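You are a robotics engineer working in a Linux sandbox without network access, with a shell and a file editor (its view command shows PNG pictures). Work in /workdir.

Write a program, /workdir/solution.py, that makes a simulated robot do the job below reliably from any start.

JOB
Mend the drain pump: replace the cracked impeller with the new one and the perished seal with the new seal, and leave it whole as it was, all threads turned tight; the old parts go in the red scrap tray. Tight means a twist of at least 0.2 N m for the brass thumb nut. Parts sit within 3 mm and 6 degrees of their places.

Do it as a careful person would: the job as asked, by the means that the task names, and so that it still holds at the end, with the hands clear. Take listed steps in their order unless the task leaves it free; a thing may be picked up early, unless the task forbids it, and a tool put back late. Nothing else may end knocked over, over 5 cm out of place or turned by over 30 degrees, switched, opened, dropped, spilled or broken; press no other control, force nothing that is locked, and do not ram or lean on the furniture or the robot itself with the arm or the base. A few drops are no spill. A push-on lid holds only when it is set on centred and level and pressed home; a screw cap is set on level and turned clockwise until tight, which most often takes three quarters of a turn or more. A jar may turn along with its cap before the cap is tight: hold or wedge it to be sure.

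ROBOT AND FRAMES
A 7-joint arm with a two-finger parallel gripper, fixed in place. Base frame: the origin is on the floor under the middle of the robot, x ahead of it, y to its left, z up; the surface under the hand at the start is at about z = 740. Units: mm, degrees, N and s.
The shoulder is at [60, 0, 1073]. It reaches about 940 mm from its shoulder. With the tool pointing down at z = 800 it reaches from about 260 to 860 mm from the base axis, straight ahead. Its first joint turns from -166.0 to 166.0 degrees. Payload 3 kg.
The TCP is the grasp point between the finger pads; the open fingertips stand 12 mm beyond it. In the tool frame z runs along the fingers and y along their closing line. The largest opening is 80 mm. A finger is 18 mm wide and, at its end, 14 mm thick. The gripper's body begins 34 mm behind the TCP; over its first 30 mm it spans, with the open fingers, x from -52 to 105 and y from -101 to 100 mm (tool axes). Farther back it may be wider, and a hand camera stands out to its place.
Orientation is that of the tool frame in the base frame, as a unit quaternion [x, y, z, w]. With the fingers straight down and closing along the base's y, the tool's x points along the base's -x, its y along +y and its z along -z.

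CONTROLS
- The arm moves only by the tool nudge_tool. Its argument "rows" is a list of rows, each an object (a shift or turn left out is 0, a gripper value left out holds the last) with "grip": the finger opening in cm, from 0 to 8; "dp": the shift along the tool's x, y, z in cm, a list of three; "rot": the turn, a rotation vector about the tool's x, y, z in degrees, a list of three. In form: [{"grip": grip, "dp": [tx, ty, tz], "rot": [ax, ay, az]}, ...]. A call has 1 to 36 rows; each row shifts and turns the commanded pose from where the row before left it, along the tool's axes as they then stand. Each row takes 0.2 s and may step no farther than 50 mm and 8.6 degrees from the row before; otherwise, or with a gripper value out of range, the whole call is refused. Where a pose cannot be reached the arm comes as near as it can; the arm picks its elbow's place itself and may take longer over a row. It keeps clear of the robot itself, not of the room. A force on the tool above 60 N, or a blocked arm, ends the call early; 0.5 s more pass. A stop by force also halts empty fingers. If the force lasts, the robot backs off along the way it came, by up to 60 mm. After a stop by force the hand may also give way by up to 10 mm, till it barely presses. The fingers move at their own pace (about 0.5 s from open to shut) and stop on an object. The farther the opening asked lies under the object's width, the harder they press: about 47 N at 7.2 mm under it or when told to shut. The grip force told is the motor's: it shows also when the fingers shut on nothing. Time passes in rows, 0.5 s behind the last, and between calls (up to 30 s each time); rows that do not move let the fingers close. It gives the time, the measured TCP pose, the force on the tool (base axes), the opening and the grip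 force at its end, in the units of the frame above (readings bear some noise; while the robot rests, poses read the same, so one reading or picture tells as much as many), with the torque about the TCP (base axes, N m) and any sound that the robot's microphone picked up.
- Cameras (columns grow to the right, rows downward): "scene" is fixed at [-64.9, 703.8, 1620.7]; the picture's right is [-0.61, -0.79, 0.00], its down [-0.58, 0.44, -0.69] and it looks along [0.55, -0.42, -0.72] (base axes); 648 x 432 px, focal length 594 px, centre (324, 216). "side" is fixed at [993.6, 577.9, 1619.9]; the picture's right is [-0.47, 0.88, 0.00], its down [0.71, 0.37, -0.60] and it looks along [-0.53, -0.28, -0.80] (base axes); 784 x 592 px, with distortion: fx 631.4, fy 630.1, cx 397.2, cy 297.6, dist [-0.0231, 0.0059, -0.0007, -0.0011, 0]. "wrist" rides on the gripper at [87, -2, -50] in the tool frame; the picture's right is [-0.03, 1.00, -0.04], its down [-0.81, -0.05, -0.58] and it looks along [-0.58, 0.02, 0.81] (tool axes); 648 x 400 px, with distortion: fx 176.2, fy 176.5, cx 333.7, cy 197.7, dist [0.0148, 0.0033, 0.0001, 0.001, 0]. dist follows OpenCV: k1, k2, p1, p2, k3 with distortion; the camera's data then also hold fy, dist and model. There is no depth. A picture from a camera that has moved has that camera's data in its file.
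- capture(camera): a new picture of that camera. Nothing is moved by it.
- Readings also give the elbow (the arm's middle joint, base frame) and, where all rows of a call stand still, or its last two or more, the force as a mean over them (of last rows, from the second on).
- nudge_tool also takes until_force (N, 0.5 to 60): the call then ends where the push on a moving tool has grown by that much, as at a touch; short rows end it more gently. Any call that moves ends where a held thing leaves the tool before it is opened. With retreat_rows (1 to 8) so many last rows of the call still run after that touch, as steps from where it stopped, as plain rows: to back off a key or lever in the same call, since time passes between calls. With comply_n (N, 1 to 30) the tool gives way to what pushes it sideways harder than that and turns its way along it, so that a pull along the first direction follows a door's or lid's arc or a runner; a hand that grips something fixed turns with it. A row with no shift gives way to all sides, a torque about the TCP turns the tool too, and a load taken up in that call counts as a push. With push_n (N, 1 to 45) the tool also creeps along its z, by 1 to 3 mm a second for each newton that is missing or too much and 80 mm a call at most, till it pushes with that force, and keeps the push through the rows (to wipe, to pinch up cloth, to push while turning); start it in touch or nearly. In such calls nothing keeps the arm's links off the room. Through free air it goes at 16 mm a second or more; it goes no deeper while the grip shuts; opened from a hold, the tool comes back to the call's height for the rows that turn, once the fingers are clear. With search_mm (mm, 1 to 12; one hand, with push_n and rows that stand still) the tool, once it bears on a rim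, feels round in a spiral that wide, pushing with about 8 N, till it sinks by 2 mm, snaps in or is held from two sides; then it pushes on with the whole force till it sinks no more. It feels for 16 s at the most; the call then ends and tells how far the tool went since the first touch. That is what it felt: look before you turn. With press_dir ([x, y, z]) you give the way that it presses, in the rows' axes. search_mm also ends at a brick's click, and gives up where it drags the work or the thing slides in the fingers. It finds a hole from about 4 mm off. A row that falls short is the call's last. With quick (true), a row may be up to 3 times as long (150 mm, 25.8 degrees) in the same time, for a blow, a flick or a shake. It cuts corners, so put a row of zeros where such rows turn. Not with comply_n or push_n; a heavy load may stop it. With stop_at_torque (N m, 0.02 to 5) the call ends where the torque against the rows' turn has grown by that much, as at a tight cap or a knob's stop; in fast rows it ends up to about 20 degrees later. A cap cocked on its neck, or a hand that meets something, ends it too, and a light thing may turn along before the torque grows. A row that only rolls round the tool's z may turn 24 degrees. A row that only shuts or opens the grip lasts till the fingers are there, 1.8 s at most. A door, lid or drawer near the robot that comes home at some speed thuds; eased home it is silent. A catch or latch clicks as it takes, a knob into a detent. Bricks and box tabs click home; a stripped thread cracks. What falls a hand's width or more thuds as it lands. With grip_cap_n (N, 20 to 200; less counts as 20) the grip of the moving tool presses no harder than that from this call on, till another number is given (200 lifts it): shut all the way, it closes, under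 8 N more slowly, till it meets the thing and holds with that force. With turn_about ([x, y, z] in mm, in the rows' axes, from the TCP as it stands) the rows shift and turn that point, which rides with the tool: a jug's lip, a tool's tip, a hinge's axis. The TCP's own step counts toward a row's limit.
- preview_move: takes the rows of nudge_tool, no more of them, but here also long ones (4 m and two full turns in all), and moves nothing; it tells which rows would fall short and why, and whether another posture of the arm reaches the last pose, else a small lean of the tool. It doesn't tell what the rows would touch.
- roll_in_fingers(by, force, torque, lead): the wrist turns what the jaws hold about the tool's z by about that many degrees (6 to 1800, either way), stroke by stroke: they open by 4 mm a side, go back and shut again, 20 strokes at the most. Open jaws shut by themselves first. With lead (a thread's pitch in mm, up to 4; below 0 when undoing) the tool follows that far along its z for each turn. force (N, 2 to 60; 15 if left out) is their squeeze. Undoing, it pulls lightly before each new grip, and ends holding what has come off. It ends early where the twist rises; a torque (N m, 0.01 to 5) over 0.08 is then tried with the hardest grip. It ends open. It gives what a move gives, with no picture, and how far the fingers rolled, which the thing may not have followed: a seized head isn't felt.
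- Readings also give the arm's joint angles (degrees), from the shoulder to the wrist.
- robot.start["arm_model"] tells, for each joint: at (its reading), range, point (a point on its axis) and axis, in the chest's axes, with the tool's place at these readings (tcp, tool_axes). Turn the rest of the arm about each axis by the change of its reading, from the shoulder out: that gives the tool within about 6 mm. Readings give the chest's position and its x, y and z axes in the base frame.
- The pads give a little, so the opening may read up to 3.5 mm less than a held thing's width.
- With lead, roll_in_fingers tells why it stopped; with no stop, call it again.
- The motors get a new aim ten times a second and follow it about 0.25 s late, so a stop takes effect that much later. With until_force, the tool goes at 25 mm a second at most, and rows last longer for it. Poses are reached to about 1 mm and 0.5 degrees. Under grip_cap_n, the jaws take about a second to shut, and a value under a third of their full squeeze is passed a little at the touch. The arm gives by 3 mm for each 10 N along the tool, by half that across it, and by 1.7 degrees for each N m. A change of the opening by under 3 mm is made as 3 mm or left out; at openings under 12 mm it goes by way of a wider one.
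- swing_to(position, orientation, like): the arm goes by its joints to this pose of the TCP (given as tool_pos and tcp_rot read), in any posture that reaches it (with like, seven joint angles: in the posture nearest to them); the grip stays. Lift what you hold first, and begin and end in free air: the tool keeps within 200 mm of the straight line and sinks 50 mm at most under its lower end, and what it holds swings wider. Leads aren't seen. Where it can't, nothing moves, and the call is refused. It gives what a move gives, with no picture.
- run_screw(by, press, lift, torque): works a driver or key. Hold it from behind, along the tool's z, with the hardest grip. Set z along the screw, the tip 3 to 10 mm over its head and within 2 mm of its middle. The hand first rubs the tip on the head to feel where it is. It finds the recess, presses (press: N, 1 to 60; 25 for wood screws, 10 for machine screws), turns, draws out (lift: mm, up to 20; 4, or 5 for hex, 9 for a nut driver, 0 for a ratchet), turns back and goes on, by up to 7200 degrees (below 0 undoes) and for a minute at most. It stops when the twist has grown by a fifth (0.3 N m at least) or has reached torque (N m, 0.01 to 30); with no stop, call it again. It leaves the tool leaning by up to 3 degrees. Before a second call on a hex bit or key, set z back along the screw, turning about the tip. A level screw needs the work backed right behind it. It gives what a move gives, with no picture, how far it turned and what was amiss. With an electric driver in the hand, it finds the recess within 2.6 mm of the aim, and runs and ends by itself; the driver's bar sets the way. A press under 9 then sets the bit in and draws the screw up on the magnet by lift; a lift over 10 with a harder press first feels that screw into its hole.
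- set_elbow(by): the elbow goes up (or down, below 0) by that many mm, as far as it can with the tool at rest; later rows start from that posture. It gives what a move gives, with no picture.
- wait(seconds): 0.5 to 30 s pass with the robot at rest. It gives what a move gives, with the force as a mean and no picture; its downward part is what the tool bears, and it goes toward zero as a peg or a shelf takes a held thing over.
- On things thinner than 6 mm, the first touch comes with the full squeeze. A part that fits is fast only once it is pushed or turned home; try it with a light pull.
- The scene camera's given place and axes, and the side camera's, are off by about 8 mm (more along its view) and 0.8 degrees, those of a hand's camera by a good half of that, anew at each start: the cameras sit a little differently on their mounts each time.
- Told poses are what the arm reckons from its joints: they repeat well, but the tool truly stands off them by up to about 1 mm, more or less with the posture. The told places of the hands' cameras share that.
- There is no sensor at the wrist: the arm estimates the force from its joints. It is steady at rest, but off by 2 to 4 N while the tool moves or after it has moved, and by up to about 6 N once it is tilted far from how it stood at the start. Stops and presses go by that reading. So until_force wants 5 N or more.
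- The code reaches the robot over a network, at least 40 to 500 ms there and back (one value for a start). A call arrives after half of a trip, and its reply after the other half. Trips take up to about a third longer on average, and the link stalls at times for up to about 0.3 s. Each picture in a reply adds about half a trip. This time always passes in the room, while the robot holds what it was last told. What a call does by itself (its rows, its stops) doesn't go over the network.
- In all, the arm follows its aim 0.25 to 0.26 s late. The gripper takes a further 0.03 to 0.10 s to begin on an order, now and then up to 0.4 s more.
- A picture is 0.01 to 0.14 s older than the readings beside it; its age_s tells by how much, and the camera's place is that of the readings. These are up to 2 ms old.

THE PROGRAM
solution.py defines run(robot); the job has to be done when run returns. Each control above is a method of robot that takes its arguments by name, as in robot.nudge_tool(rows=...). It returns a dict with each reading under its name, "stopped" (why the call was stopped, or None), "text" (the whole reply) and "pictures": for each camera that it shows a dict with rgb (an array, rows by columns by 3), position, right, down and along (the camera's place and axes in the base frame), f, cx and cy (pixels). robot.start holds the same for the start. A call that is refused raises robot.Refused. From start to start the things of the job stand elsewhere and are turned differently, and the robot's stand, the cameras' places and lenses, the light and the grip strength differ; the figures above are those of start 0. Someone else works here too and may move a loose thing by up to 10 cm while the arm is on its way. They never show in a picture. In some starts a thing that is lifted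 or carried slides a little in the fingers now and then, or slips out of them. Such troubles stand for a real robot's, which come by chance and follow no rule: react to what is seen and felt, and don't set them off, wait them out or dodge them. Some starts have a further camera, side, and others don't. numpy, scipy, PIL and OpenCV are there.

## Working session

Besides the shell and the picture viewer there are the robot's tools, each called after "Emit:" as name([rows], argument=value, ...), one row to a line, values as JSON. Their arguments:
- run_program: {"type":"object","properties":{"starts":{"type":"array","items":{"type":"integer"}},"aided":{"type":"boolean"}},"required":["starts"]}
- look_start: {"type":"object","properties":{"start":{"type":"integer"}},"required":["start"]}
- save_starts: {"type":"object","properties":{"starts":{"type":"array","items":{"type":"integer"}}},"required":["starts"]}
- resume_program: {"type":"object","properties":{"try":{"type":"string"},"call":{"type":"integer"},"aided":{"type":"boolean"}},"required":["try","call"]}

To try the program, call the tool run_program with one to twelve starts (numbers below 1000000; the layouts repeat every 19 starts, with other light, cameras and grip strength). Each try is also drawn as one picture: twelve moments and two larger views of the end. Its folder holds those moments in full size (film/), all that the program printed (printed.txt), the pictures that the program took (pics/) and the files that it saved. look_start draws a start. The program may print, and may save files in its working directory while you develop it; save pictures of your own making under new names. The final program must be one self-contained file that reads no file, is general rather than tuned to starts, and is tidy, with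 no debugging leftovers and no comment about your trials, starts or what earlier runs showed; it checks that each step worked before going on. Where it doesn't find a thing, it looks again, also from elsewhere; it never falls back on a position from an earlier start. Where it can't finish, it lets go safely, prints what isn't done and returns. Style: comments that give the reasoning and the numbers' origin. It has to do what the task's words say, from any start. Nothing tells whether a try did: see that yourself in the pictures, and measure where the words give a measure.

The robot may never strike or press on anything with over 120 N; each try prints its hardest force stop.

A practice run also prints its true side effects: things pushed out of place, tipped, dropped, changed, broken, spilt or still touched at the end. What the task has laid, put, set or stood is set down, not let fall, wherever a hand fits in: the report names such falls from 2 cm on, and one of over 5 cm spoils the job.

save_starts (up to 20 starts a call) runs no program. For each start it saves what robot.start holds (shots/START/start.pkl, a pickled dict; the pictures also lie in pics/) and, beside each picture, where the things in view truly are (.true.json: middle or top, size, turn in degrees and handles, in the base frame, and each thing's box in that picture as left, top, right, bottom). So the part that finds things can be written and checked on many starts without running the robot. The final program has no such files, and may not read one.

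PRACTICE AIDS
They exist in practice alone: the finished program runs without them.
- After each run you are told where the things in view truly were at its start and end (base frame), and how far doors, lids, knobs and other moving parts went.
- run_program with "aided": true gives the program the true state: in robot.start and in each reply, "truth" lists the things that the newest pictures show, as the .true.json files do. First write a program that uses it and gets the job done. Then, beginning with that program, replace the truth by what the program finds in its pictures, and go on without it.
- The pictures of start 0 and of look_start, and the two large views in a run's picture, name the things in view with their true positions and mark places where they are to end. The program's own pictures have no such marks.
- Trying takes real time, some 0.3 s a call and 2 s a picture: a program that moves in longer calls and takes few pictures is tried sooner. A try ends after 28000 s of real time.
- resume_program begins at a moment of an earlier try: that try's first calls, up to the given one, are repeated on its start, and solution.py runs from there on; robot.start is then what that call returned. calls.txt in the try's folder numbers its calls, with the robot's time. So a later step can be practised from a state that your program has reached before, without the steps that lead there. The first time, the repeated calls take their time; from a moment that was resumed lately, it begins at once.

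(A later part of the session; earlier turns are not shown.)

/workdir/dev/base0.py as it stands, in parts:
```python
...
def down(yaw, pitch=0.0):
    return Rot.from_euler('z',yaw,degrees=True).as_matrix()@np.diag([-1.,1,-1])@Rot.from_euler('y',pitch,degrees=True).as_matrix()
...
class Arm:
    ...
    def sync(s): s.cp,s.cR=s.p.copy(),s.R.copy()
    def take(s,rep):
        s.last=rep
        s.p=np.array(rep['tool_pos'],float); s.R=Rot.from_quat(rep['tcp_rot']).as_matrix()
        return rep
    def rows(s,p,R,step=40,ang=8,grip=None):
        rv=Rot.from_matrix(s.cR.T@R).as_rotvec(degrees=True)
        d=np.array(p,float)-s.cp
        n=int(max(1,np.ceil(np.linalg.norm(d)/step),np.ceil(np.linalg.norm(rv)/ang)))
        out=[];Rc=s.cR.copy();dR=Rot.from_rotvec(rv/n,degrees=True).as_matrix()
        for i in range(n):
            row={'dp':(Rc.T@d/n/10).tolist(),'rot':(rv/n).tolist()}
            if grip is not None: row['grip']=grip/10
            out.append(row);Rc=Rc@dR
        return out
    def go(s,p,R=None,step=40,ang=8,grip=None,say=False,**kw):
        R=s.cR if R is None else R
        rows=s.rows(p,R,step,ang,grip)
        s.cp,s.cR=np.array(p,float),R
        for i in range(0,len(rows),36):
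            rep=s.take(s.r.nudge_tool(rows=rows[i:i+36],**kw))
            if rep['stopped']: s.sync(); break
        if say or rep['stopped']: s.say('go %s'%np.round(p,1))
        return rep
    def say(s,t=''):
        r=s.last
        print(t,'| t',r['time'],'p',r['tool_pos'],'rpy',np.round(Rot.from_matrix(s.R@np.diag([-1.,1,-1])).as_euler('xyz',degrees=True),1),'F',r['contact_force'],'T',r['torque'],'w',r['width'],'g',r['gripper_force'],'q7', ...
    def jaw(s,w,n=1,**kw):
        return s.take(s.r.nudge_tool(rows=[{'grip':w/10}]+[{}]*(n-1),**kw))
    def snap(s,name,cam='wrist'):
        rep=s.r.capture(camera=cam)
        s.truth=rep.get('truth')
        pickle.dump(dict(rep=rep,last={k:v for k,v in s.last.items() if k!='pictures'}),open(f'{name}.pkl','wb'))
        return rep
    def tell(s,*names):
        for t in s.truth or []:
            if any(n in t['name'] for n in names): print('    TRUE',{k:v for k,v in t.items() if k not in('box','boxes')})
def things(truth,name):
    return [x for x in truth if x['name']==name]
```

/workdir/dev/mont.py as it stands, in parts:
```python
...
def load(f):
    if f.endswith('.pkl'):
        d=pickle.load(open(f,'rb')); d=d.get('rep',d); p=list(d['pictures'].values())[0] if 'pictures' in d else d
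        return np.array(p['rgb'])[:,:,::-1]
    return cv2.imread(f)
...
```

```bash
cd /workdir; head -27 runs/004_start0/printed.txt | sed 's/{.mean force.: /mf/' | cut -c1-200; R=runs/004_start0; GAM=0.7 python3 dev/mont.py tmp/a.png 3 2.5 250,170,430,330 $R/p3.pkl $R/p7.pkl $R/p11.pkl
```

```text
go [427. 450. 990.] | t 3.3 p [426.8, 450.0, 990.0] rpy [ -0.1   0.1 -35.1] F [0.9, -0.8, 0.2] T [0.04, 0.02, 0.17] w 39.9 g 0.1 q7 91.6 
go [427. 450. 870.] | t 4.7 p [426.9, 450.0, 869.8] rpy [ -0.    0.1 -35. ] F [0.9, 0.4, 1.3] T [-0.02, 0.05, -0.02] w 39.9 g 0.1 q7 97.8 
go [427. 450. 849.] | t 6.1 p [427.4, 449.6, 849.6] rpy [ -0.    0.1 -35. ] F [-0.1, -0.5, 0.4] T [-0.02, -0.08, 0.02] w 36.0 g 0.1 q7 98.9 
turn | t 9.8 p [425.7, 449.3, 850.9] rpy [  -0.3    0.1 -106.5] F [-3.8, -1.8, 1.5] T [-0.03, 0.01, 0.02] w 27.1 g 46.8 q7 -164.6 mf[-3.53, -2.31, 1.36]}
back 13.9 | t 14.4 p [426.5, 449.5, 850.8] rpy [  0.1   0.1 -34.9] F [-0.1, 1.0, 0.1] T [-0.11, 0.07, 0.06] w 35.3 g 0.1 q7 98.6 
turn | t 18.1 p [425.6, 449.6, 851.9] rpy [  -0.1    0.2 -106.7] F [-5.0, -1.8, 0.7] T [-0.02, -0.09, 0.06] w 27.1 g 47.1 q7 -164.1 mf[-5.08, -1.65, 0.69]}
back 16.1 | t 23.1 p [427.1, 449.9, 851.7] rpy [  0.    0.3 -35. ] F [0.6, -0.7, 0.7] T [0.08, -0.04, -0.06] w 35.0 g 0.1 q7 99.1 
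turn | t 26.9 p [425.5, 449.4, 853.5] rpy [  -0.1    0.2 -106.8] F [-3.4, 0.0, 0.8] T [-0.15, 0.11, 0.08] w 27.4 g 47.4 q7 -164.0 mf[-3.23, -0.1, 0.74]}
back 12.7 | t 31.5 p [427.2, 449.7, 853.3] rpy [  0.1   0.1 -35. ] F [1.1, -0.1, 0.0] T [0.12, -0.02, -0.01] w 35.3 g 0.1 q7 99.1 
turn | t 35.3 p [425.6, 449.4, 854.5] rpy [  -0.2   -0.  -106.8] F [-4.3, -1.6, 0.1] T [0.0, 0.13, 0.03] w 27.1 g 47.3 q7 -164.0 mf[-4.37, -1.45, 0.08]}
pull | t 36.6 p [425.6, 449.4, 854.5] rpy [  -0.2   -0.  -106.7] F [-4.5, -0.7, -2.4] T [0.03, 0.12, 0.04] w 27.1 g 46.8 q7 -164.1 mf[-4.48, -0.66, -2.31]}
[([443.0, 399.0, 794.0], -71.0, [740.0, 848.0], 0), ([426.0, 450.0, 843.0], 2.0, [834.0, 851.0], 0), ([461.0, 348.0, 840.0], -71.0, [831.0, 848.0], 0)]
back 16.5 | t 41.3 p [427.2, 449.8, 854.1] rpy [  0.    0.  -35.2] F [0.0, -0.7, 0.0] T [0.11, -0.15, 0.1] w 35.0 g 0.1 q7 99.1 
turn | t 45.1 p [425.3, 449.4, 855.1] rpy [  -0.2   -0.1 -106.6] F [-5.8, -4.3, 0.7] T [0.0, 0.06, 0.09] w 27.1 g 46.9 q7 -164.2 mf[-6.11, -4.49, 0.75]}
pull | t 46.5 p [425.3, 449.4, 855.1] rpy [  -0.2   -0.1 -106.6] F [-4.0, -0.1, -4.3] T [0.02, 0.01, 0.09] w 27.1 g 46.6 q7 -164.2 mf[-4.05, -0.19, -4.24]}
[([443.0, 399.0, 794.0], -72.0, [740.0, 848.0], 0), ([426.0, 450.0, 843.0], -69.0, [835.0, 852.0], 0), ([461.0, 348.0, 840.0], -72.0, [831.0, 848.0], 0)]
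back 15.8 | t 51.2 p [426.6, 449.7, 855.8] rpy [  0.1   0.  -35.2] F [0.6, -0.6, 0.8] T [0.1, 0.01, 0.21] w 35.3 g 0.0 q7 99.6 
turn | t 54.9 p [425.6, 449.6, 856.9] rpy [  -0.2   -0.  -106.6] F [-4.8, -0.5, 0.2] T [-0.06, -0.01, 0.0] w 27.4 g 46.9 q7 -164.1 mf[-4.68, -0.65, 0.35]}
pull | t 56.3 p [425.6, 449.6, 856.9] rpy [  -0.1   -0.1 -106.6] F [-4.6, 0.2, -2.1] T [-0.04, -0.03, 0.01] w 27.4 g 47.0 q7 -164.1 mf[-4.61, 0.25, -2.15]}
[([443.0, 399.0, 794.0], -72.0, [740.0, 848.0], 0), ([426.0, 450.0, 844.0], -141.0, [836.0, 853.0], 0), ([460.0, 348.0, 840.0], -71.0, [831.0, 848.0], 0)]
back 15.9 | t 61.0 p [427.0, 449.8, 856.9] rpy [ -0.    0.1 -34.9] F [0.5, 0.0, 0.0] T [0.05, -0.12, 0.09] w 35.3 g 0.1 q7 99.3 
turn | t 64.8 p [425.4, 449.3, 858.4] rpy [  -0.2   -0.  -106.4] F [-4.9, -0.9, 0.0] T [-0.01, -0.06, 0.14] w 26.7 g 47.0 q7 -164.1 mf[-4.87, -0.81, 0.11]}
pull | t 66.1 p [425.4, 449.3, 858.4] rpy [  -0.2   -0.  -106.4] F [-4.8, 0.0, -2.2] T [0.02, -0.08, 0.13] w 26.7 g 46.9 q7 -164.1 mf[-4.8, 0.01, -2.26]}
[([443.0, 399.0, 794.0], -71.0, [740.0, 848.0], 0), ([426.0, 450.0, 845.0], 147.0, [837.0, 853.0], 0), ([460.0, 348.0, 840.0], -71.0, [831.0, 848.0], 0)]
back 17.5 | t 70.8 p [426.7, 450.3, 858.1] rpy [ -0.    0.1 -35.2] F [0.3, 0.2, 0.6] T [0.01, 0.02, 0.14] w 34.6 g 0.0 q7 99.7 
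turn | t 74.6 p [425.6, 449.9, 859.2] rpy [  -0.2   -0.  -106.8] F [-5.2, -1.0, 0.8] T [0.06, 0.02, 0.12] w 27.4 g 46.8 q7 -163.8 mf[-5.1, -1.15, 0.79]}
pull | t 76.0 p [425.6, 449.9, 859.2] rpy [  -0.2   -0.  -106.8] F [-5.0, -0.2, -1.5] T [0.08, 0.01, 0.11] w 27.4 g 47.0 q7 -163.8 mf[-5.0, -0.19, -1.57]}
```

View /workdir/tmp/a.png

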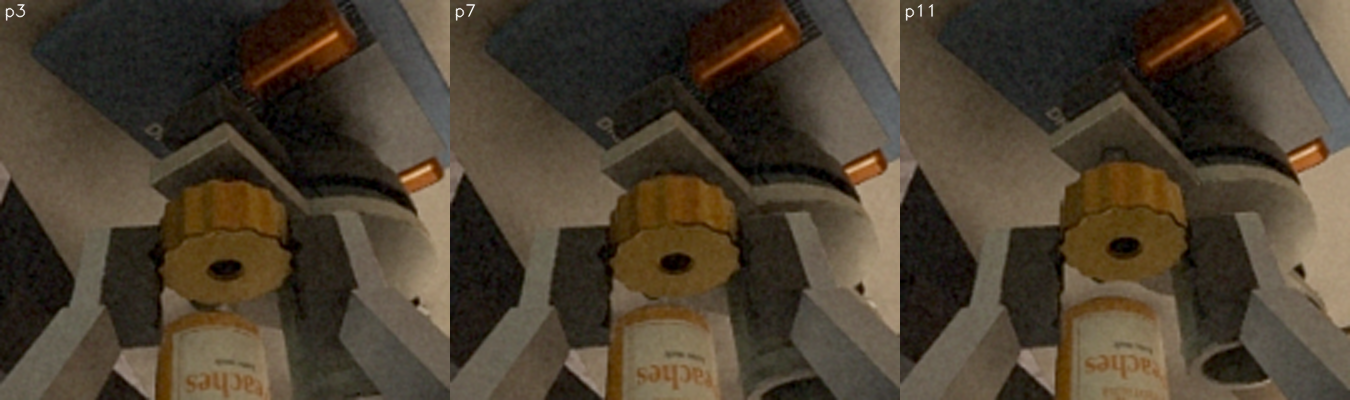

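```bash
cd /workdir && python3 - <<'EOF'
s=open('dev/base0.py').read()
old=s[s.index("    def rows(s,p,R"):s.index("        for i in range(0,len(rows),36):")]
new='''    def rows(s,p,R=None,step=40,ang=8,grip=None):
        R=s.cR if R is None else R
        p0,R0=s.cp.copy(),s.cR.copy()
        rv=Rot.from_matrix(R0.T@R).as_rotvec(degrees=True)
        d=np.array(p,float)-p0
        n=int(max(1,np.ceil(np.linalg.norm(d)/step),np.ceil(np.linalg.norm(rv)/ang)))
        out=[]
        for i in range(1,n+1):
            out.append(s.row(p0+d*i/n,R0@Rot.from_rotvec(rv*i/n,degrees=True).as_matrix(),grip))
        return out
    def row(s,p,R,grip=None):
        dp=np.round(s.cR.T@(p-s.cp)/10,2); rv=np.round(Rot.from_matrix(s.cR.T@R).as_rotvec(degrees=True),1)
        s.cp=s.cp+s.cR@dp*10; s.cR=s.cR@Rot.from_rotvec(rv,degrees=True).as_matrix()
        row={'dp':dp.tolist(),'rot':rv.tolist()}
        if grip is not None: row['grip']=grip/10
        return row
    def roll(s,deg,dz=0,ang=24):
        n=int(np.ceil(abs(deg)/ang-1e-6)); p0,R0=s.cp.copy(),s.cR.copy()
        return [s.row(p0+[0,0,dz*i/n],R0@Rot.from_euler('z',deg*i/n,degrees=True).as_matrix()) for i in range(1,n+1)]
    def do(s,rows,t=None,**kw):
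        r=s.take(s.r.nudge_tool(rows=rows,**kw))
        if r['stopped']: s.sync()
        if t or r['stopped']: s.say(t)
        return r
    def go(s,p,R=None,step=40,ang=8,grip=None,say=False,**kw):
        rows=s.rows(p,R,step,ang,grip)
'''
open('dev/base0.py','w').write(s.replace(old,new))
EOF
cat > dev/e4.py <<'EOF'
def run(robot):
    a=Arm(robot); T=robot.start['truth']
    cov=things(T,'pump cover')[0]; c=np.array(cov['centre']); yaw=cov['yaw']+90
    nuts=[np.array(t['centre']) for t in things(T,'brass thumb nut')]
    Z=np.array([0,0,1.])
    for n,park in zip(nuts,([600,300],[600,230])):
        a.go(n+[0,0,150],down(-35),grip=40)
        a.go(n+[0,0,30])
        a.go(n+[0,0,9],step=10,say=True,until_force=10,grip=36)
        for k in range(12):
            a.do([{'grip':0}]+a.roll(-288,.8)+[{},{}],'turn' if k>5 else None)
            if k>=6:
                z0=a.p[2]
                a.do(a.rows(a.cp+3*Z)+[{},{}],'pull %d'%k)
                if a.p[2]-z0>1.7: break
                pre=a.rows(a.cp-3*Z)+[{}]
            else: pre=[]
            a.do(pre+[{'grip':3.5}]+a.rows(a.cp+12*Z)+a.roll(288)+a.rows(a.cp-12*Z)+[{}])
        a.go(a.cp+20*Z,step=5,until_force=8,say=True)
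        a.snap(f'nut{park[1]}'); a.tell('nut')
        a.go(a.cp+30*Z)
        a.do(a.roll(216))
        a.go([*park,a.cp[2]])
        a.go([*park,775])
        a.go([*park,750],step=3,until_force=6,say=True)
        a.jaw(45)
        a.go([*park,900])
    a.go(c+[0,0,60],down(yaw),grip=50)
    a.go(c+[0,0,10],step=10,say=True,until_force=10)
    a.jaw(0,2); a.say('cover')
    a.go(a.cp+35*Z,step=5,until_force=15,say=True)
    a.snap('cov0'); a.tell('cover','seal','drain','imp')
    a.go(a.cp+20*Z)
    a.go([620,410,a.cp[2]]); a.go([620,410,790])
    a.go([620,410,750],step=3,until_force=6,say=True)
    a.jaw(60); a.go([620,410,900],grip=80)
    a.go(c+[0,0,55]);a.go(c+[0,0,10]); a.snap('o0'); a.tell('cover','seal','drain','imp','nut')
    a.go(c+[0,0,30]);
    a.go([484,412,880],down(yaw,30)); a.go([484,412,835]); a.snap('o1'); a.tell('seal','imp')
    a.go(c+[0,0,55],down(yaw));a.go(c+[0,0,55],down(yaw+90));a.go(c+[0,0,10]); a.snap('o2')
    a.go(c+[0,0,55]);a.go(c+[0,0,55],down(yaw+180));a.go(c+[0,0,10]); a.snap('o3')
    a.go(c+[0,0,55]);a.do(a.roll(90))
    a.snap('o4','scene');a.snap('o5','side');a.tell('cover','seal','drain','imp','nut')
    a.do([{}],'end')
EOF
cat dev/base0.py dev/e4.py > solution.py
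```

```text
(no output)
```

Emit:
run_program(starts=[0], aided=true)

```text
start 0: the program ran to its end; ended at 218 s after 95 calls; force stops 1, the hardest at 87 N; side effects: none; picture: runs/005_start0/film.png
truly, at the start (base frame, mm): drain pump middle [444.0, 399.0, 794.0], turned -72.0 degrees; new impeller middle [480.0, 152.0, 757.0], turned -2.0 degrees; new seal middle [544.0, 35.0, 756.0], turned -79.0 degrees; pump cover middle [444.0, 399.0, 845.0], turned -72.0 degrees; brass thumb nut middle [427.0, 450.0, 840.0], turned -72.0 degrees; brass thumb nut middle [461.0, 348.0, 840.0], turned -72.0 degrees; pump scrap top [548.0, 588.0, 744.0], turned -133.0 degrees; peaches jar middle [337.0, 182.0, 803.0], turned 137.0 degrees; spares board middle [498.0, 27.0, 746.0], turned -79.0 degrees
truly, at the end (base frame, mm): drain pump middle [444.0, 399.0, 794.0], turned -72.0 degrees; new impeller middle [480.0, 152.0, 757.0], turned -2.0 degrees; new seal middle [544.0, 35.0, 756.0], turned -79.0 degrees; pump cover middle [620.0, 410.0, 760.0], turned -72.0 degrees; brass thumb nut middle [600.0, 300.0, 748.0], turned 148.0 degrees; brass thumb nut middle [600.0, 230.0, 748.0], turned 149.0 degrees; cracked impeller middle [444.0, 399.0, 826.0], turned -72.0 degrees; perished seal middle [444.0, 399.0, 822.0], turned -72.0 degrees; pump scrap top [548.0, 588.0, 744.0], turned -133.0 degrees; peaches jar middle [337.0, 182.0, 803.0], turned 137.0 degrees; red scrap tray middle [548.0, 588.0, 752.0], turned -133.0 degrees; brown carton back bottom flap middle [362.0, 253.0, 598.0], turned to 0.0 degrees (shut 90.0, open 0.0); brown carton back wall middle [394.0, 170.0, 598.0], turned to 178.0 degrees (shut 90.0, open 0.0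); spares board middle [498.0, 27.0, 746.0], turned -79.0 degrees
truly, parts that move: brown carton back bottom flap turns from 90 (shut) to 0 (open) degrees: 0 at the start, 0 to 0 on the way, 0 at the end; brown carton back wall turns from 90 (shut) to 0 (open) degrees: 178 at the start, 178 to 178 on the way, 178 at the end
43.0]}
    TRUE {'name': 'perished seal', 'centre': [444.0, 399.0, 822.0], 'size': [57.0, 57.0, 7.0], 'yaw': -72.0, 'tilt': 0, 'foot_top_z': [818.0, 825.0]}
    TRUE {'name': 'new impeller', 'centre': [480.0, 152.0, 757.0], 'size': [41.0, 39.0, 34.0], 'yaw': -2.0, 'tilt': 0, 'foot_top_z': [740.0, 774.0]}
    TRUE {'name': 'new seal', 'centre': [544.0, 35.0, 756.0], 'size': [57.0, 57.0, 7.0], 'yaw': -79.0, 'tilt': 0, 'foot_top_z': [753.0, 760.0]}
    TRUE {'name': 'cracked impeller', 'centre': [444.0, 399.0, 826.0], 'size': [41.0, 39.0, 34.0], 'yaw': -72.0, 'tilt': 0, 'foot_top_z': [809.0, 843.0]}
    TRUE {'name': 'perished seal', 'centre': [444.0, 399.0, 822.0], 'size': [57.0, 57.0, 7.0], 'yaw': -72.0, 'tilt': 0, 'foot_top_z': [818.0, 825.0]}
go [444. 399. 855.] | t 214.7 p [443.8, 398.1, 859.8] rpy [  -0.1   -0.1 -162.1] F [1.2, -0.3, 2.4] T [0.03, 0.1, 0.12] w 79.9 g 0.0 q7 -114.0 {'stops so far': '1, the hardest at 87 N', 'stopped in row 2': 'the force on the tool passed its limit at 87 N (the readings are from after the stop); the commanded pose is now the measured one'}
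    TRUE {'name': 'drain pump', 'centre': [444.0, 399.0, 794.0], 'size': [176.0, 127.0, 108.0], 'yaw': -72.0, 'tilt': 0, 'foot_top_z': [740.0, 848.0]}
    TRUE {'name': 'new impeller', 'centre': [480.0, 152.0, 757.0], 'size': [41.0, 39.0, 34.0], 'yaw': -2.0, 'tilt': 0, 'foot_top_z': [740.0, 774.0]}
    TRUE {'name': 'new seal', 'centre': [544.0, 35.0, 756.0], 'size': [57.0, 57.0, 7.0], 'yaw': -79.0, 'tilt': 0, 'foot_top_z': [753.0, 760.0]}
    TRUE {'name': 'pump cover', 'centre': [620.0, 410.0, 760.0], 'size': [133.0, 65.0, 39.0], 'yaw': -72.0, 'tilt': 0, 'foot_top_z': [740.0, 779.0]}
    TRUE {'name': 'brass thumb nut', 'centre': [600.0, 300.0, 748.0], 'size': [28.0, 28.0, 17.0], 'yaw': 148.0, 'tilt': 0, 'foot_top_z': [740.0, 757.0]}
    TRUE {'name': 'brass thumb nut', 'centre': [600.0, 230.0, 748.0], 'size': [28.0, 28.0, 17.0], 'yaw': 149.0, 'tilt': 0, 'foot_top_z': [740.0, 757.0]}
    TRUE {'name': 'cracked impeller', 'centre': [444.0, 399.0, 826.0], 'size': [41.0, 39.0, 34.0], 'yaw': -72.0, 'tilt': 0, 'foot_top_z': [809.0, 843.0]}
    TRUE {'name': 'perished seal', 'centre': [444.0, 399.0, 822.0], 'size': [57.0, 57.0, 7.0], 'yaw': -72.0, 'tilt': 0, 'foot_top_z': [818.0, 825.0]}
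end | t 218.2 p [443.5, 399.1, 900.0] rpy [  0.2  -0.3 108. ] F [0.3, -0.2, 0.3] T [0.05, -0.01, -0.07] w 79.9 g 0.0 q7 -34.9 {'mean force': [0.33, -0.22, 0.24], 'stops so far': '1, the hardest at 87 N'}
```

```bash
cd /workdir; grep -v TRUE runs/005_start0/printed.txt | sed 's/{.mean force.: /mf/' | cut -c1-330 | head -30; R=runs/005_start0; GAM=0.6 python3 dev/mont.py tmp/a.png 2 3 200,110,470,290 $R/o0.pkl $R/o1.pkl $R/o2.pkl $R/cov0.pkl; python3 -c "
import pickle
for n in 'o0 o1 o2 o3 o4'.split():
    d=pickle.load(open('$R/'+n+'.pkl','rb'))['last']; print(d['joint angles'],d['elbow'])"; ls $R/film; tail -12 $R/calls.txt
```

```text
go [427. 450. 849.] | t 5.5 p [426.8, 450.1, 849.2] rpy [ -0.2  -0.1 -35. ] F [0.3, -0.6, 1.9] T [-0.01, -0.1, 0.08] w 36.0 g 0.1 q7 99.0 
turn | t 57.7 p [425.9, 450.8, 855.2] rpy [  -0.2    0.1 -106.8] F [-3.2, 0.5, -0.5] T [0.11, 0.06, 0.14] w 26.7 g 46.8 q7 -163.6 mf[-3.07, 0.58, -0.38]}
pull 6 | t 58.9 p [425.9, 450.7, 855.2] rpy [  -0.2    0.1 -106.8] F [-2.5, 2.1, -5.3] T [0.13, 0.02, 0.14] w 26.7 g 47.3 q7 -163.6 mf[-2.42, 2.11, -5.35]}
turn | t 67.0 p [426.0, 450.8, 856.0] rpy [  -0.2    0.1 -106.7] F [-2.1, 1.6, 2.1] T [0.07, 0.14, 0.08] w 27.4 g 47.1 q7 -163.8 mf[-1.9, 1.69, 1.61]}
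pull 7 | t 68.2 p [426.0, 450.8, 856.0] rpy [  -0.2    0.1 -106.7] F [-1.2, 3.5, -4.7] T [0.1, 0.1, 0.07] w 27.4 g 46.5 q7 -163.8 mf[-1.12, 3.5, -4.8]}
turn | t 76.4 p [426.3, 450.5, 856.5] rpy [   0.1    0.1 -106.8] F [0.0, 0.7, 0.0] T [-0.01, 0.1, 0.15] w 27.1 g 46.6 q7 -163.6 mf[-0.23, 0.78, 0.14]}
pull 8 | t 77.6 p [426.1, 450.4, 858.6] rpy [   0.1    0.1 -106.8] F [0.5, 0.5, -0.7] T [-0.1, 0.12, 0.11] w 27.1 g 46.8 q7 -163.6 mf[0.41, 0.54, -0.64]}
go [427.  450.  879.2] | t 78.9 p [426.2, 450.7, 879.5] rpy [   0.1    0.1 -106.9] F [0.7, -0.2, -1.4] T [0.1, -0.05, -0.2] w 27.1 g 46.8 q7 -164.5 
go [600 300 750] | t 87.6 p [599.5, 300.5, 758.4] rpy [ 0.  0. 37.] F [0.2, 0.1, 0.7] T [-0.05, 0.13, 0.04] w 27.1 g 46.6 q7 16.3 {'stopped in row 8': "the force on the tool changed by as much as was asked; the commanded pose now lies on the row's line, as far along as the tool got"}
go [461. 348. 849.] | t 95.2 p [460.7, 347.7, 848.8] rpy [  0.1  -0.1 -35. ] F [0.6, -0.5, -0.2] T [0.24, -0.05, 0.18] w 36.0 g 0.0 q7 91.8 
turn | t 149.9 p [459.9, 347.7, 855.0] rpy [  -0.3    0.1 -106.6] F [-5.7, 0.2, 0.5] T [-0.12, 0.1, -0.01] w 26.7 g 46.7 q7 -170.3 mf[-5.25, -0.07, 0.39]}
pull 6 | t 151.1 p [459.9, 347.7, 855.0] rpy [  -0.3    0.1 -106.6] F [-4.7, 2.4, -7.1] T [-0.06, 0.08, -0.02] w 26.7 g 46.9 q7 -170.3 mf[-4.76, 2.41, -7.15]}
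turn | t 159.1 p [460.0, 347.5, 855.3] rpy [  -0.2    0.1 -106.6] F [-6.3, 0.1, 0.4] T [0.13, 0.0, 0.09] w 27.4 g 47.2 q7 -170.2 mf[-5.98, 0.02, 0.45]}
pull 7 | t 160.2 p [460.0, 347.5, 855.3] rpy [  -0.2    0.1 -106.6] F [-5.3, 2.2, -7.2] T [0.15, -0.05, 0.08] w 27.4 g 47.3 q7 -170.2 mf[-5.32, 2.18, -7.23]}
turn | t 168.5 p [460.2, 347.5, 856.4] rpy [  -0.3    0.1 -106.6] F [-4.5, -1.4, 0.3] T [-0.15, 0.08, 0.07] w 27.1 g 46.9 q7 -170.4 mf[-4.89, -1.26, 0.3]}
pull 8 | t 169.7 p [460.4, 347.6, 858.8] rpy [  -0.3    0.1 -106.6] F [-3.8, -1.1, -1.4] T [0.04, 0.09, 0.04] w 27.1 g 47.0 q7 -170.5 mf[-3.77, -1.12, -1.29]}
go [460.9 348.  879.2] | t 171.0 p [461.1, 347.8, 879.1] rpy [  -0.2    0.1 -106.9] F [0.3, 0.8, -0.4] T [0.1, -0.07, -0.02] w 27.1 g 46.9 q7 -171.3 
go [600 230 750] | t 179.6 p [600.1, 230.4, 758.2] rpy [ 0.1 -0.1 37. ] F [-0.6, -0.3, 1.4] T [0.09, -0.04, 0.08] w 27.1 g 47.4 q7 13.9 {'stopped in row 8': "the force on the tool changed by as much as was asked; the commanded pose now lies on the row's line, as far along as the tool got"}
go [444. 399. 855.] | t 186.3 p [444.0, 398.7, 854.2] rpy [-0.2  0.1 17.9] F [0.8, 0.2, 1.0] T [0.1, 0.06, 0.01] w 50.2 g 0.2 q7 50.0 
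cover | t 187.5 p [443.8, 398.8, 854.3] rpy [-0.2  0.1 17.9] F [0.8, 0.2, 1.0] T [0.1, 0.06, -0.02] w 30.7 g 47.1 q7 50.0 mf[0.75, 0.12, 0.98]}
go [444. 399. 890.] | t 189.4 p [444.6, 398.5, 889.4] rpy [-0.2  0.1 17.9] F [0.0, 0.8, -0.3] T [0.02, -0.02, -0.11] w 31.4 g 46.8 q7 46.6 
go [620 410 750] | t 195.7 p [619.9, 409.8, 769.2] rpy [-0.2  0.1 17.9] F [1.2, -0.3, 0.1] T [-0.03, 0.05, -0.09] w 31.4 g 47.0 q7 38.4 {'stopped in row 10': "the force on the tool changed by as much as was asked; the commanded pose now lies on the row's line, as far along as the tool got"}
go [444. 399. 855.] | t 214.7 p [443.8, 398.1, 859.8] rpy [  -0.1   -0.1 -162.1] F [1.2, -0.3, 2.4] T [0.03, 0.1, 0.12] w 79.9 g 0.0 q7 -114.0 {'stops so far': '1, the hardest at 87 N', 'stopped in row 2': 'the force on the tool passed its limit at 87 N (the readings are from after the stop); the commanded pose is now the measur
end | t 218.2 p [443.5, 399.1, 900.0] rpy [  0.2  -0.3 108. ] F [0.3, -0.2, 0.3] T [0.05, -0.01, -0.07] w 79.9 g 0.0 q7 -34.9 mf[0.33, -0.22, 0.24], 'stops so far': '1, the hardest at 87 N'}
[2.3, 27.8, 43.2, 125.0, -30.9, 38.2, 49.1] [258.2, 65.2, 1325.1]
[7.3, 50.6, 41.7, 91.3, -18.3, 77.0, 35.5] [334.1, 90.1, 1225.7]
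[-10.6, 37.0, 56.6, 123.7, -46.4, 43.9, -31.1] [294.9, 26.0, 1298.1]
[-20.1, 49.2, 68.6, 122.1, -59.9, 54.4, -114.0] [330.0, -17.0, 1255.9]
[-15.3, 32.4, 62.8, 124.0, -39.8, 47.4, -34.5] [273.0, 18.1, 1320.1]
00_0s.png
01_14s.png
02_38s.png
03_54s.png
04_79s.png
05_90s.png
06_112s.png
07_129s.png
08_155s.png
09_174s.png
10_208s.png
11_218s.png
84 208.5 s nudge_tool
85 209.4 s nudge_tool
86 209.5 s capture
87 210.5 s nudge_tool
88 213.5 s nudge_tool
89 214.7 s nudge_tool
90 214.8 s capture
91 215.8 s nudge_tool
92 217.2 s nudge_tool
93 217.2 s capture
94 217.4 s capture
95 218.2 s nudge_tool
```

View /workdir/tmp/a.png

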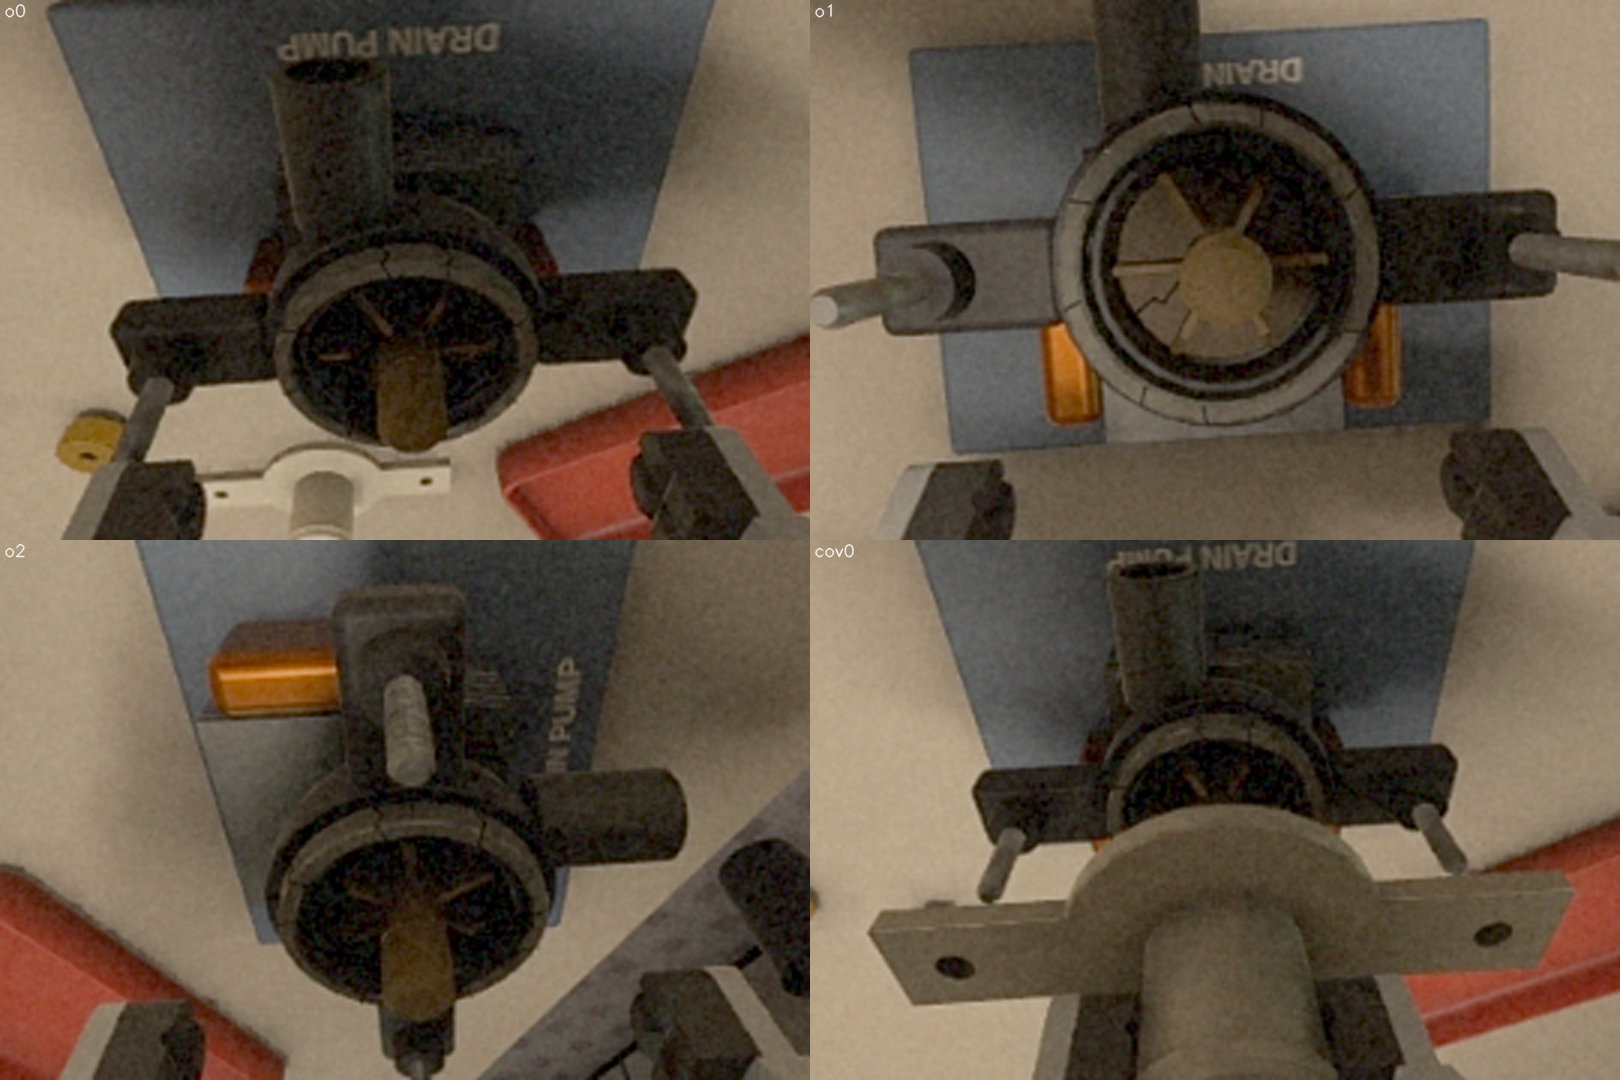

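```bash
cd /workdir && cat > dev/e5.py <<'EOF'
def run(robot):
    a=Arm(robot); Z=np.array([0,0,1.])
    c=np.array([444,399,843.]); yaw=18
    a.go(c+50*Z,down(yaw),grip=30)
    # low side view
    R=down(yaw,-25); a.go(c+[0,0,40],R); a.go(c+[10,3,14],R); a.snap('v0')
    a.go(c+[0,0,40],R);a.go(c+30*Z,down(yaw))
    a.go(c-3*Z,step=8,until_force=8,say=True)
    a.jaw(0,2); a.say('imp')
    for k in range(8):
        a.do(a.rows(a.cp+2*Z)+[{},{}],'pull')
    a.snap('v1'); a.tell('cracked','drain')
    a.go(a.cp+40*Z,step=8,until_force=20,say=True)
    a.snap('v2'); a.tell('cracked','drain')
    a.go([520,610,a.cp[2]]); a.go([520,610,795]);a.go([520,610,765],step=3,until_force=6,say=True); a.jaw(40)
    a.go([520,610,890]); a.go(c+40*Z,grip=72)
    a.go([444,399,845]); a.snap('v3')
    a.go([444,399,822],step=2,until_force=5,say=True)
    a.snap('v4')
    a.go(a.cp+1.5*Z,say=True)
    for w in (60,57,54,51,48):
        a.jaw(w,3); a.say('seal %d'%w); a.snap(f'w{w}'); a.tell('perished')
    a.go(a.cp+30*Z,step=5,say=True); a.snap('v5'); a.tell('perished')
    a.go(a.cp+30*Z)
    a.go([570,570,a.cp[2]]); a.go([570,570,775]);a.go([570,570,750],step=3,until_force=6,say=True); a.jaw(70)
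    a.go([570,570,890]); a.go(c+40*Z,grip=72)
    a.go([444,399,845]); a.snap('v6')
    a.go(c+[0,0,30]);
    a.go([484,412,880],down(yaw,30)); a.go([484,412,825]); a.snap('v7')
    a.go([484,412,880])
    a.go(c+[0,0,40],R); a.go(c+[10,3,0],R); a.snap('v8'); a.go(c+[0,0,40],R)
    a.go(c+60*Z,down(yaw))
EOF
cat dev/base0.py dev/e5.py > solution.py
```

```text
(no output)
```

Emit:
resume_program(try="005_start0", call=95, aided=true)

```text
start 0: the program ran to its end; ended at 284 s after 61 calls; force stops 2, the hardest at 137 N; side effects: none; picture: runs/006_start0/film.png
truly, at the start (base frame, mm): drain pump middle [444.0, 399.0, 794.0], turned -72.0 degrees; new impeller middle [480.0, 152.0, 757.0], turned -2.0 degrees; new seal middle [544.0, 35.0, 756.0], turned -79.0 degrees; pump cover middle [444.0, 399.0, 845.0], turned -72.0 degrees; brass thumb nut middle [427.0, 450.0, 840.0], turned -72.0 degrees; brass thumb nut middle [461.0, 348.0, 840.0], turned -72.0 degrees; pump scrap top [548.0, 588.0, 744.0], turned -133.0 degrees; peaches jar middle [337.0, 182.0, 803.0], turned 137.0 degrees; spares board middle [498.0, 27.0, 746.0], turned -79.0 degrees
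truly, at the end (base frame, mm): drain pump middle [444.0, 399.0, 794.0], turned -72.0 degrees; new impeller middle [480.0, 152.0, 757.0], turned -2.0 degrees; new seal middle [544.0, 35.0, 756.0], turned -79.0 degrees; pump cover middle [620.0, 410.0, 760.0], turned -72.0 degrees; brass thumb nut middle [600.0, 300.0, 748.0], turned 148.0 degrees; brass thumb nut middle [600.0, 230.0, 748.0], turned 149.0 degrees; cracked impeller middle [520.0, 611.0, 761.0], turned -72.0 degrees; perished seal middle [444.0, 399.0, 822.0], turned -72.0 degrees; pump scrap top [549.0, 590.0, 744.0], turned -133.0 degrees; peaches jar middle [337.0, 182.0, 803.0], turned 137.0 degrees; red scrap tray middle [549.0, 590.0, 752.0], turned -133.0 degrees; brown carton back bottom flap middle [362.0, 253.0, 598.0], turned to 0.0 degrees (shut 90.0, open 0.0); brown carton back wall middle [394.0, 170.0, 598.0], turned to 178.0 degrees (shut 90.0, open 0.0); spares board middle [498.0, 27.0, 746.0], turned -79.0 degrees
truly, parts that move: brown carton back bottom flap turns from 90 (shut) to 0 (open) degrees: 0 at the start, 0 to 0 on the way, 0 at the end; brown carton back wall turns from 90 (shut) to 0 (open) degrees: 178 at the start, 178 to 178 on the way, 178 at the end
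2.0], 'size': [57.0, 57.0, 7.0], 'yaw': -72.0, 'tilt': 0, 'foot_top_z': [818.0, 825.0]}
seal 57 | t 257.0 p [444.7, 398.4, 842.0] rpy [-0.1  0.  18.1] F [-0.1, 0.1, -0.1] T [0.04, 0.18, 0.05] w 56.8 g 0.1 q7 50.2 {'mean force': [-0.16, 0.14, -0.13], 'stops so far': '1, the hardest at 87 N'}
    TRUE {'name': 'perished seal', 'centre': [444.0, 399.0, 822.0], 'size': [57.0, 57.0, 7.0], 'yaw': -72.0, 'tilt': 0, 'foot_top_z': [818.0, 825.0]}
seal 54 | t 258.3 p [444.7, 398.4, 842.0] rpy [-0.1  0.  18.1] F [-0.2, 0.1, -0.2] T [0.02, 0.17, 0.04] w 53.8 g 0.0 q7 50.2 {'mean force': [-0.17, 0.14, -0.17], 'stops so far': '1, the hardest at 87 N'}
    TRUE {'name': 'perished seal', 'centre': [444.0, 399.0, 822.0], 'size': [57.0, 57.0, 7.0], 'yaw': -72.0, 'tilt': 0, 'foot_top_z': [818.0, 825.0]}
seal 51 | t 259.6 p [444.7, 398.5, 842.0] rpy [-0.1  0.  18.1] F [-0.2, 0.3, -0.2] T [0.02, 0.16, 0.04] w 50.8 g 0.1 q7 50.2 {'mean force': [-0.16, 0.16, -0.19], 'stops so far': '1, the hardest at 87 N'}
    TRUE {'name': 'perished seal', 'centre': [444.0, 399.0, 822.0], 'size': [57.0, 57.0, 7.0], 'yaw': -72.0, 'tilt': 0, 'foot_top_z': [818.0, 825.0]}
seal 48 | t 260.9 p [444.7, 398.4, 842.0] rpy [-0.1  0.  18.1] F [-0.2, 0.2, -0.2] T [0.04, 0.17, 0.04] w 47.9 g 0.1 q7 50.2 {'mean force': [-0.19, 0.19, -0.2], 'stops so far': '1, the hardest at 87 N'}
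    TRUE {'name': 'perished seal', 'centre': [444.0, 399.0, 822.0], 'size': [57.0, 57.0, 7.0], 'yaw': -72.0, 'tilt': 0, 'foot_top_z': [818.0, 825.0]}
go [445.1 399.2 872.4] | t 262.8 p [444.1, 398.7, 872.1] rpy [-0.1  0.  18.1] F [-0.3, -0.1, 0.5] T [-0.02, -0.02, -0.05] w 47.9 g 0.0 q7 47.5 {'stops so far': '1, the hardest at 87 N'}
    TRUE {'name': 'perished seal', 'centre': [444.0, 399.0, 822.0], 'size': [57.0, 57.0, 7.0], 'yaw': -72.0, 'tilt': 0, 'foot_top_z': [818.0, 825.0]}
go [570 570 750] | t 269.1 p [568.2, 570.7, 755.7] rpy [-0.1  0.  18.1] F [0.2, -1.2, 0.7] T [0.08, 0.08, 0.14] w 47.5 g 0.1 q7 43.8 {'stops so far': '1, the hardest at 87 N', 'stopped in row 9': "the force on the tool changed by as much as was asked; the commanded pose now lies on the row's line, as far along as the tool got"}
go [444 399 845] | t 274.4 p [443.7, 398.6, 857.6] rpy [-0.1  0.  18.1] F [0.6, 0.4, -0.2] T [0.05, 0.08, 0.15] w 72.6 g 0.0 q7 48.1 {'stops so far': '2, the hardest at 137 N', 'stopped in row 1': 'the force on the tool passed its limit at 137 N (the readings are from after the stop); the commanded pose is now the measured one'}
```

```bash
cd /workdir; cat > dev/pp.sh <<'EOF'
#!/bin/bash
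sed -e "s/{.mean force.: /mf/" -e "s/, 'stops so far': '[^']*'//" -e "s/'stops so far': '[^']*'//" -e 's/the force on the tool changed by as much as was asked.*/TOUCH/' -e "s/'size': \[[^]]*\], //" -e "s/'name': //; s/'centre': //; s/'foot_top_z': //" "$@"
EOF
chmod +x dev/pp.sh; dev/pp.sh runs/006_start0/printed.txt | cut -c1-200 | head -20; R=runs/006_start0; GAM=0.5 python3 dev/mont.py tmp/a.png 2 3 200,150,470,350 $R/v0.pkl $R/v2.pkl $R/v7.pkl $R/v8.pkl; tail -3 $R/calls.txt
```

```text
go [444. 399. 840.] | t 227.5 p [444.5, 398.8, 839.8] rpy [-0.2  0.1 17.7] F [0.7, -0.8, 0.4] T [0.09, 0.04, 0.01] w 30.0 g 0.3 q7 50.7 {}
imp | t 228.7 p [444.5, 398.9, 839.9] rpy [-0.2  0.  17.8] F [0.5, -0.4, 0.5] T [0.18, 0.08, 0.01] w 12.5 g 47.0 q7 50.7 mf[0.58, -0.61, 0.45]}
pull | t 229.8 p [444.5, 398.9, 839.9] rpy [-0.2  0.1 17.7] F [0.8, -0.4, -5.5] T [0.19, 0.07, 0.01] w 12.5 g 46.6 q7 50.7 mf[1.1, 0.01, -5.2]}
pull | t 231.0 p [444.4, 398.9, 841.8] rpy [-0.2  0.1 17.8] F [0.0, -0.6, -5.8] T [0.09, 0.06, 0.05] w 12.5 g 47.3 q7 50.5 mf[0.16, -0.42, -5.88]}
pull | t 232.2 p [444.6, 399.0, 844.1] rpy [-0.2  0.1 17.8] F [0.3, -0.7, -5.5] T [0.08, 0.04, -0.01] w 12.5 g 46.8 q7 50.3 mf[0.4, -0.61, -5.59]}
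pull | t 233.3 p [444.3, 398.9, 846.0] rpy [-0.2  0.1 17.8] F [0.0, -0.5, -5.5] T [0.1, 0.06, -0.01] w 12.5 g 46.8 q7 50.1 mf[0.2, -0.65, -5.59]}
pull | t 234.5 p [444.5, 399.1, 848.4] rpy [-0.2  0.1 17.8] F [0.2, -0.1, -5.6] T [-0.18, 0.03, 0.01] w 12.5 g 46.7 q7 50.0 mf[0.29, -0.25, -5.72]}
pull | t 235.7 p [444.4, 398.9, 850.8] rpy [-0.2  0.  17.8] F [0.8, -0.6, -5.3] T [0.13, -0.01, 0.05] w 12.5 g 46.9 q7 49.7 mf[0.66, -0.65, -5.61]}
pull | t 236.8 p [444.3, 399.0, 852.2] rpy [-0.2  0.1 17.8] F [0.9, -0.5, -5.1] T [0.14, -0.01, -0.07] w 12.5 g 46.8 q7 49.6 mf[0.87, -0.52, -5.34]}
pull | t 238.0 p [444.5, 399.2, 855.9] rpy [-0.2  0.  17.7] F [1.3, 0.1, -1.7] T [-0.01, 0.06, -0.03] w 12.5 g 46.8 q7 49.3 mf[0.84, 0.0, -2.15]}
    TRUE {'drain pump', [444.0, 399.0, 794.0], 'yaw': -72.0, 'tilt': 0, [740.0, 848.0]}
    TRUE {'cracked impeller', [444.0, 399.0, 842.0], 'yaw': -72.0, 'tilt': 0, [825.0, 859.0]}
go [444.1 399.  896. ] | t 240.3 p [444.3, 398.9, 896.4] rpy [-0.2  0.  17.7] F [0.5, 0.2, -0.3] T [-0.13, 0.04, 0.0] w 12.5 g 47.0 q7 45.5 {}
    TRUE {'drain pump', [444.0, 399.0, 794.0], 'yaw': -72.0, 'tilt': 0, [740.0, 848.0]}
    TRUE {'cracked impeller', [444.0, 399.0, 882.0], 'yaw': -72.0, 'tilt': 0, [865.0, 900.0]}
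go [520 610 765] | t 245.8 p [520.4, 609.6, 774.9] rpy [-0.2  0.1 17.8] F [0.2, 0.4, 1.0] T [-0.06, -0.02, 0.03] w 12.5 g 46.9 q7 49.5 {, 'stopped in row 9': "TOUCH
go [444 399 822] | t 252.9 p [445.1, 399.2, 840.9] rpy [-0.1  0.  17.7] F [-0.5, 0.0, 0.4] T [-0.11, -0.05, 0.13] w 71.6 g 0.0 q7 50.6 {, 'stopped in row 4': "TOUCH
go [445.1 399.2 842.4] | t 254.5 p [444.7, 398.4, 841.9] rpy [-0.1  0.  17.7] F [0.0, 0.5, -0.4] T [0.15, 0.15, -0.04] w 71.6 g 0.0 q7 50.5 {}
seal 60 | t 255.7 p [444.7, 398.4, 842.0] rpy [-0.1  0.  18.1] F [-0.2, 0.2, -0.1] T [0.03, 0.15, 0.04] w 59.7 g 0.1 q7 50.2 mf[-0.2, 0.16, -0.1]}
    TRUE {'perished seal', [444.0, 399.0, 822.0], 'yaw': -72.0, 'tilt': 0, [818.0, 825.0]}
154 281.7 s capture
155 282.7 s nudge_tool
156 284.1 s nudge_tool
```

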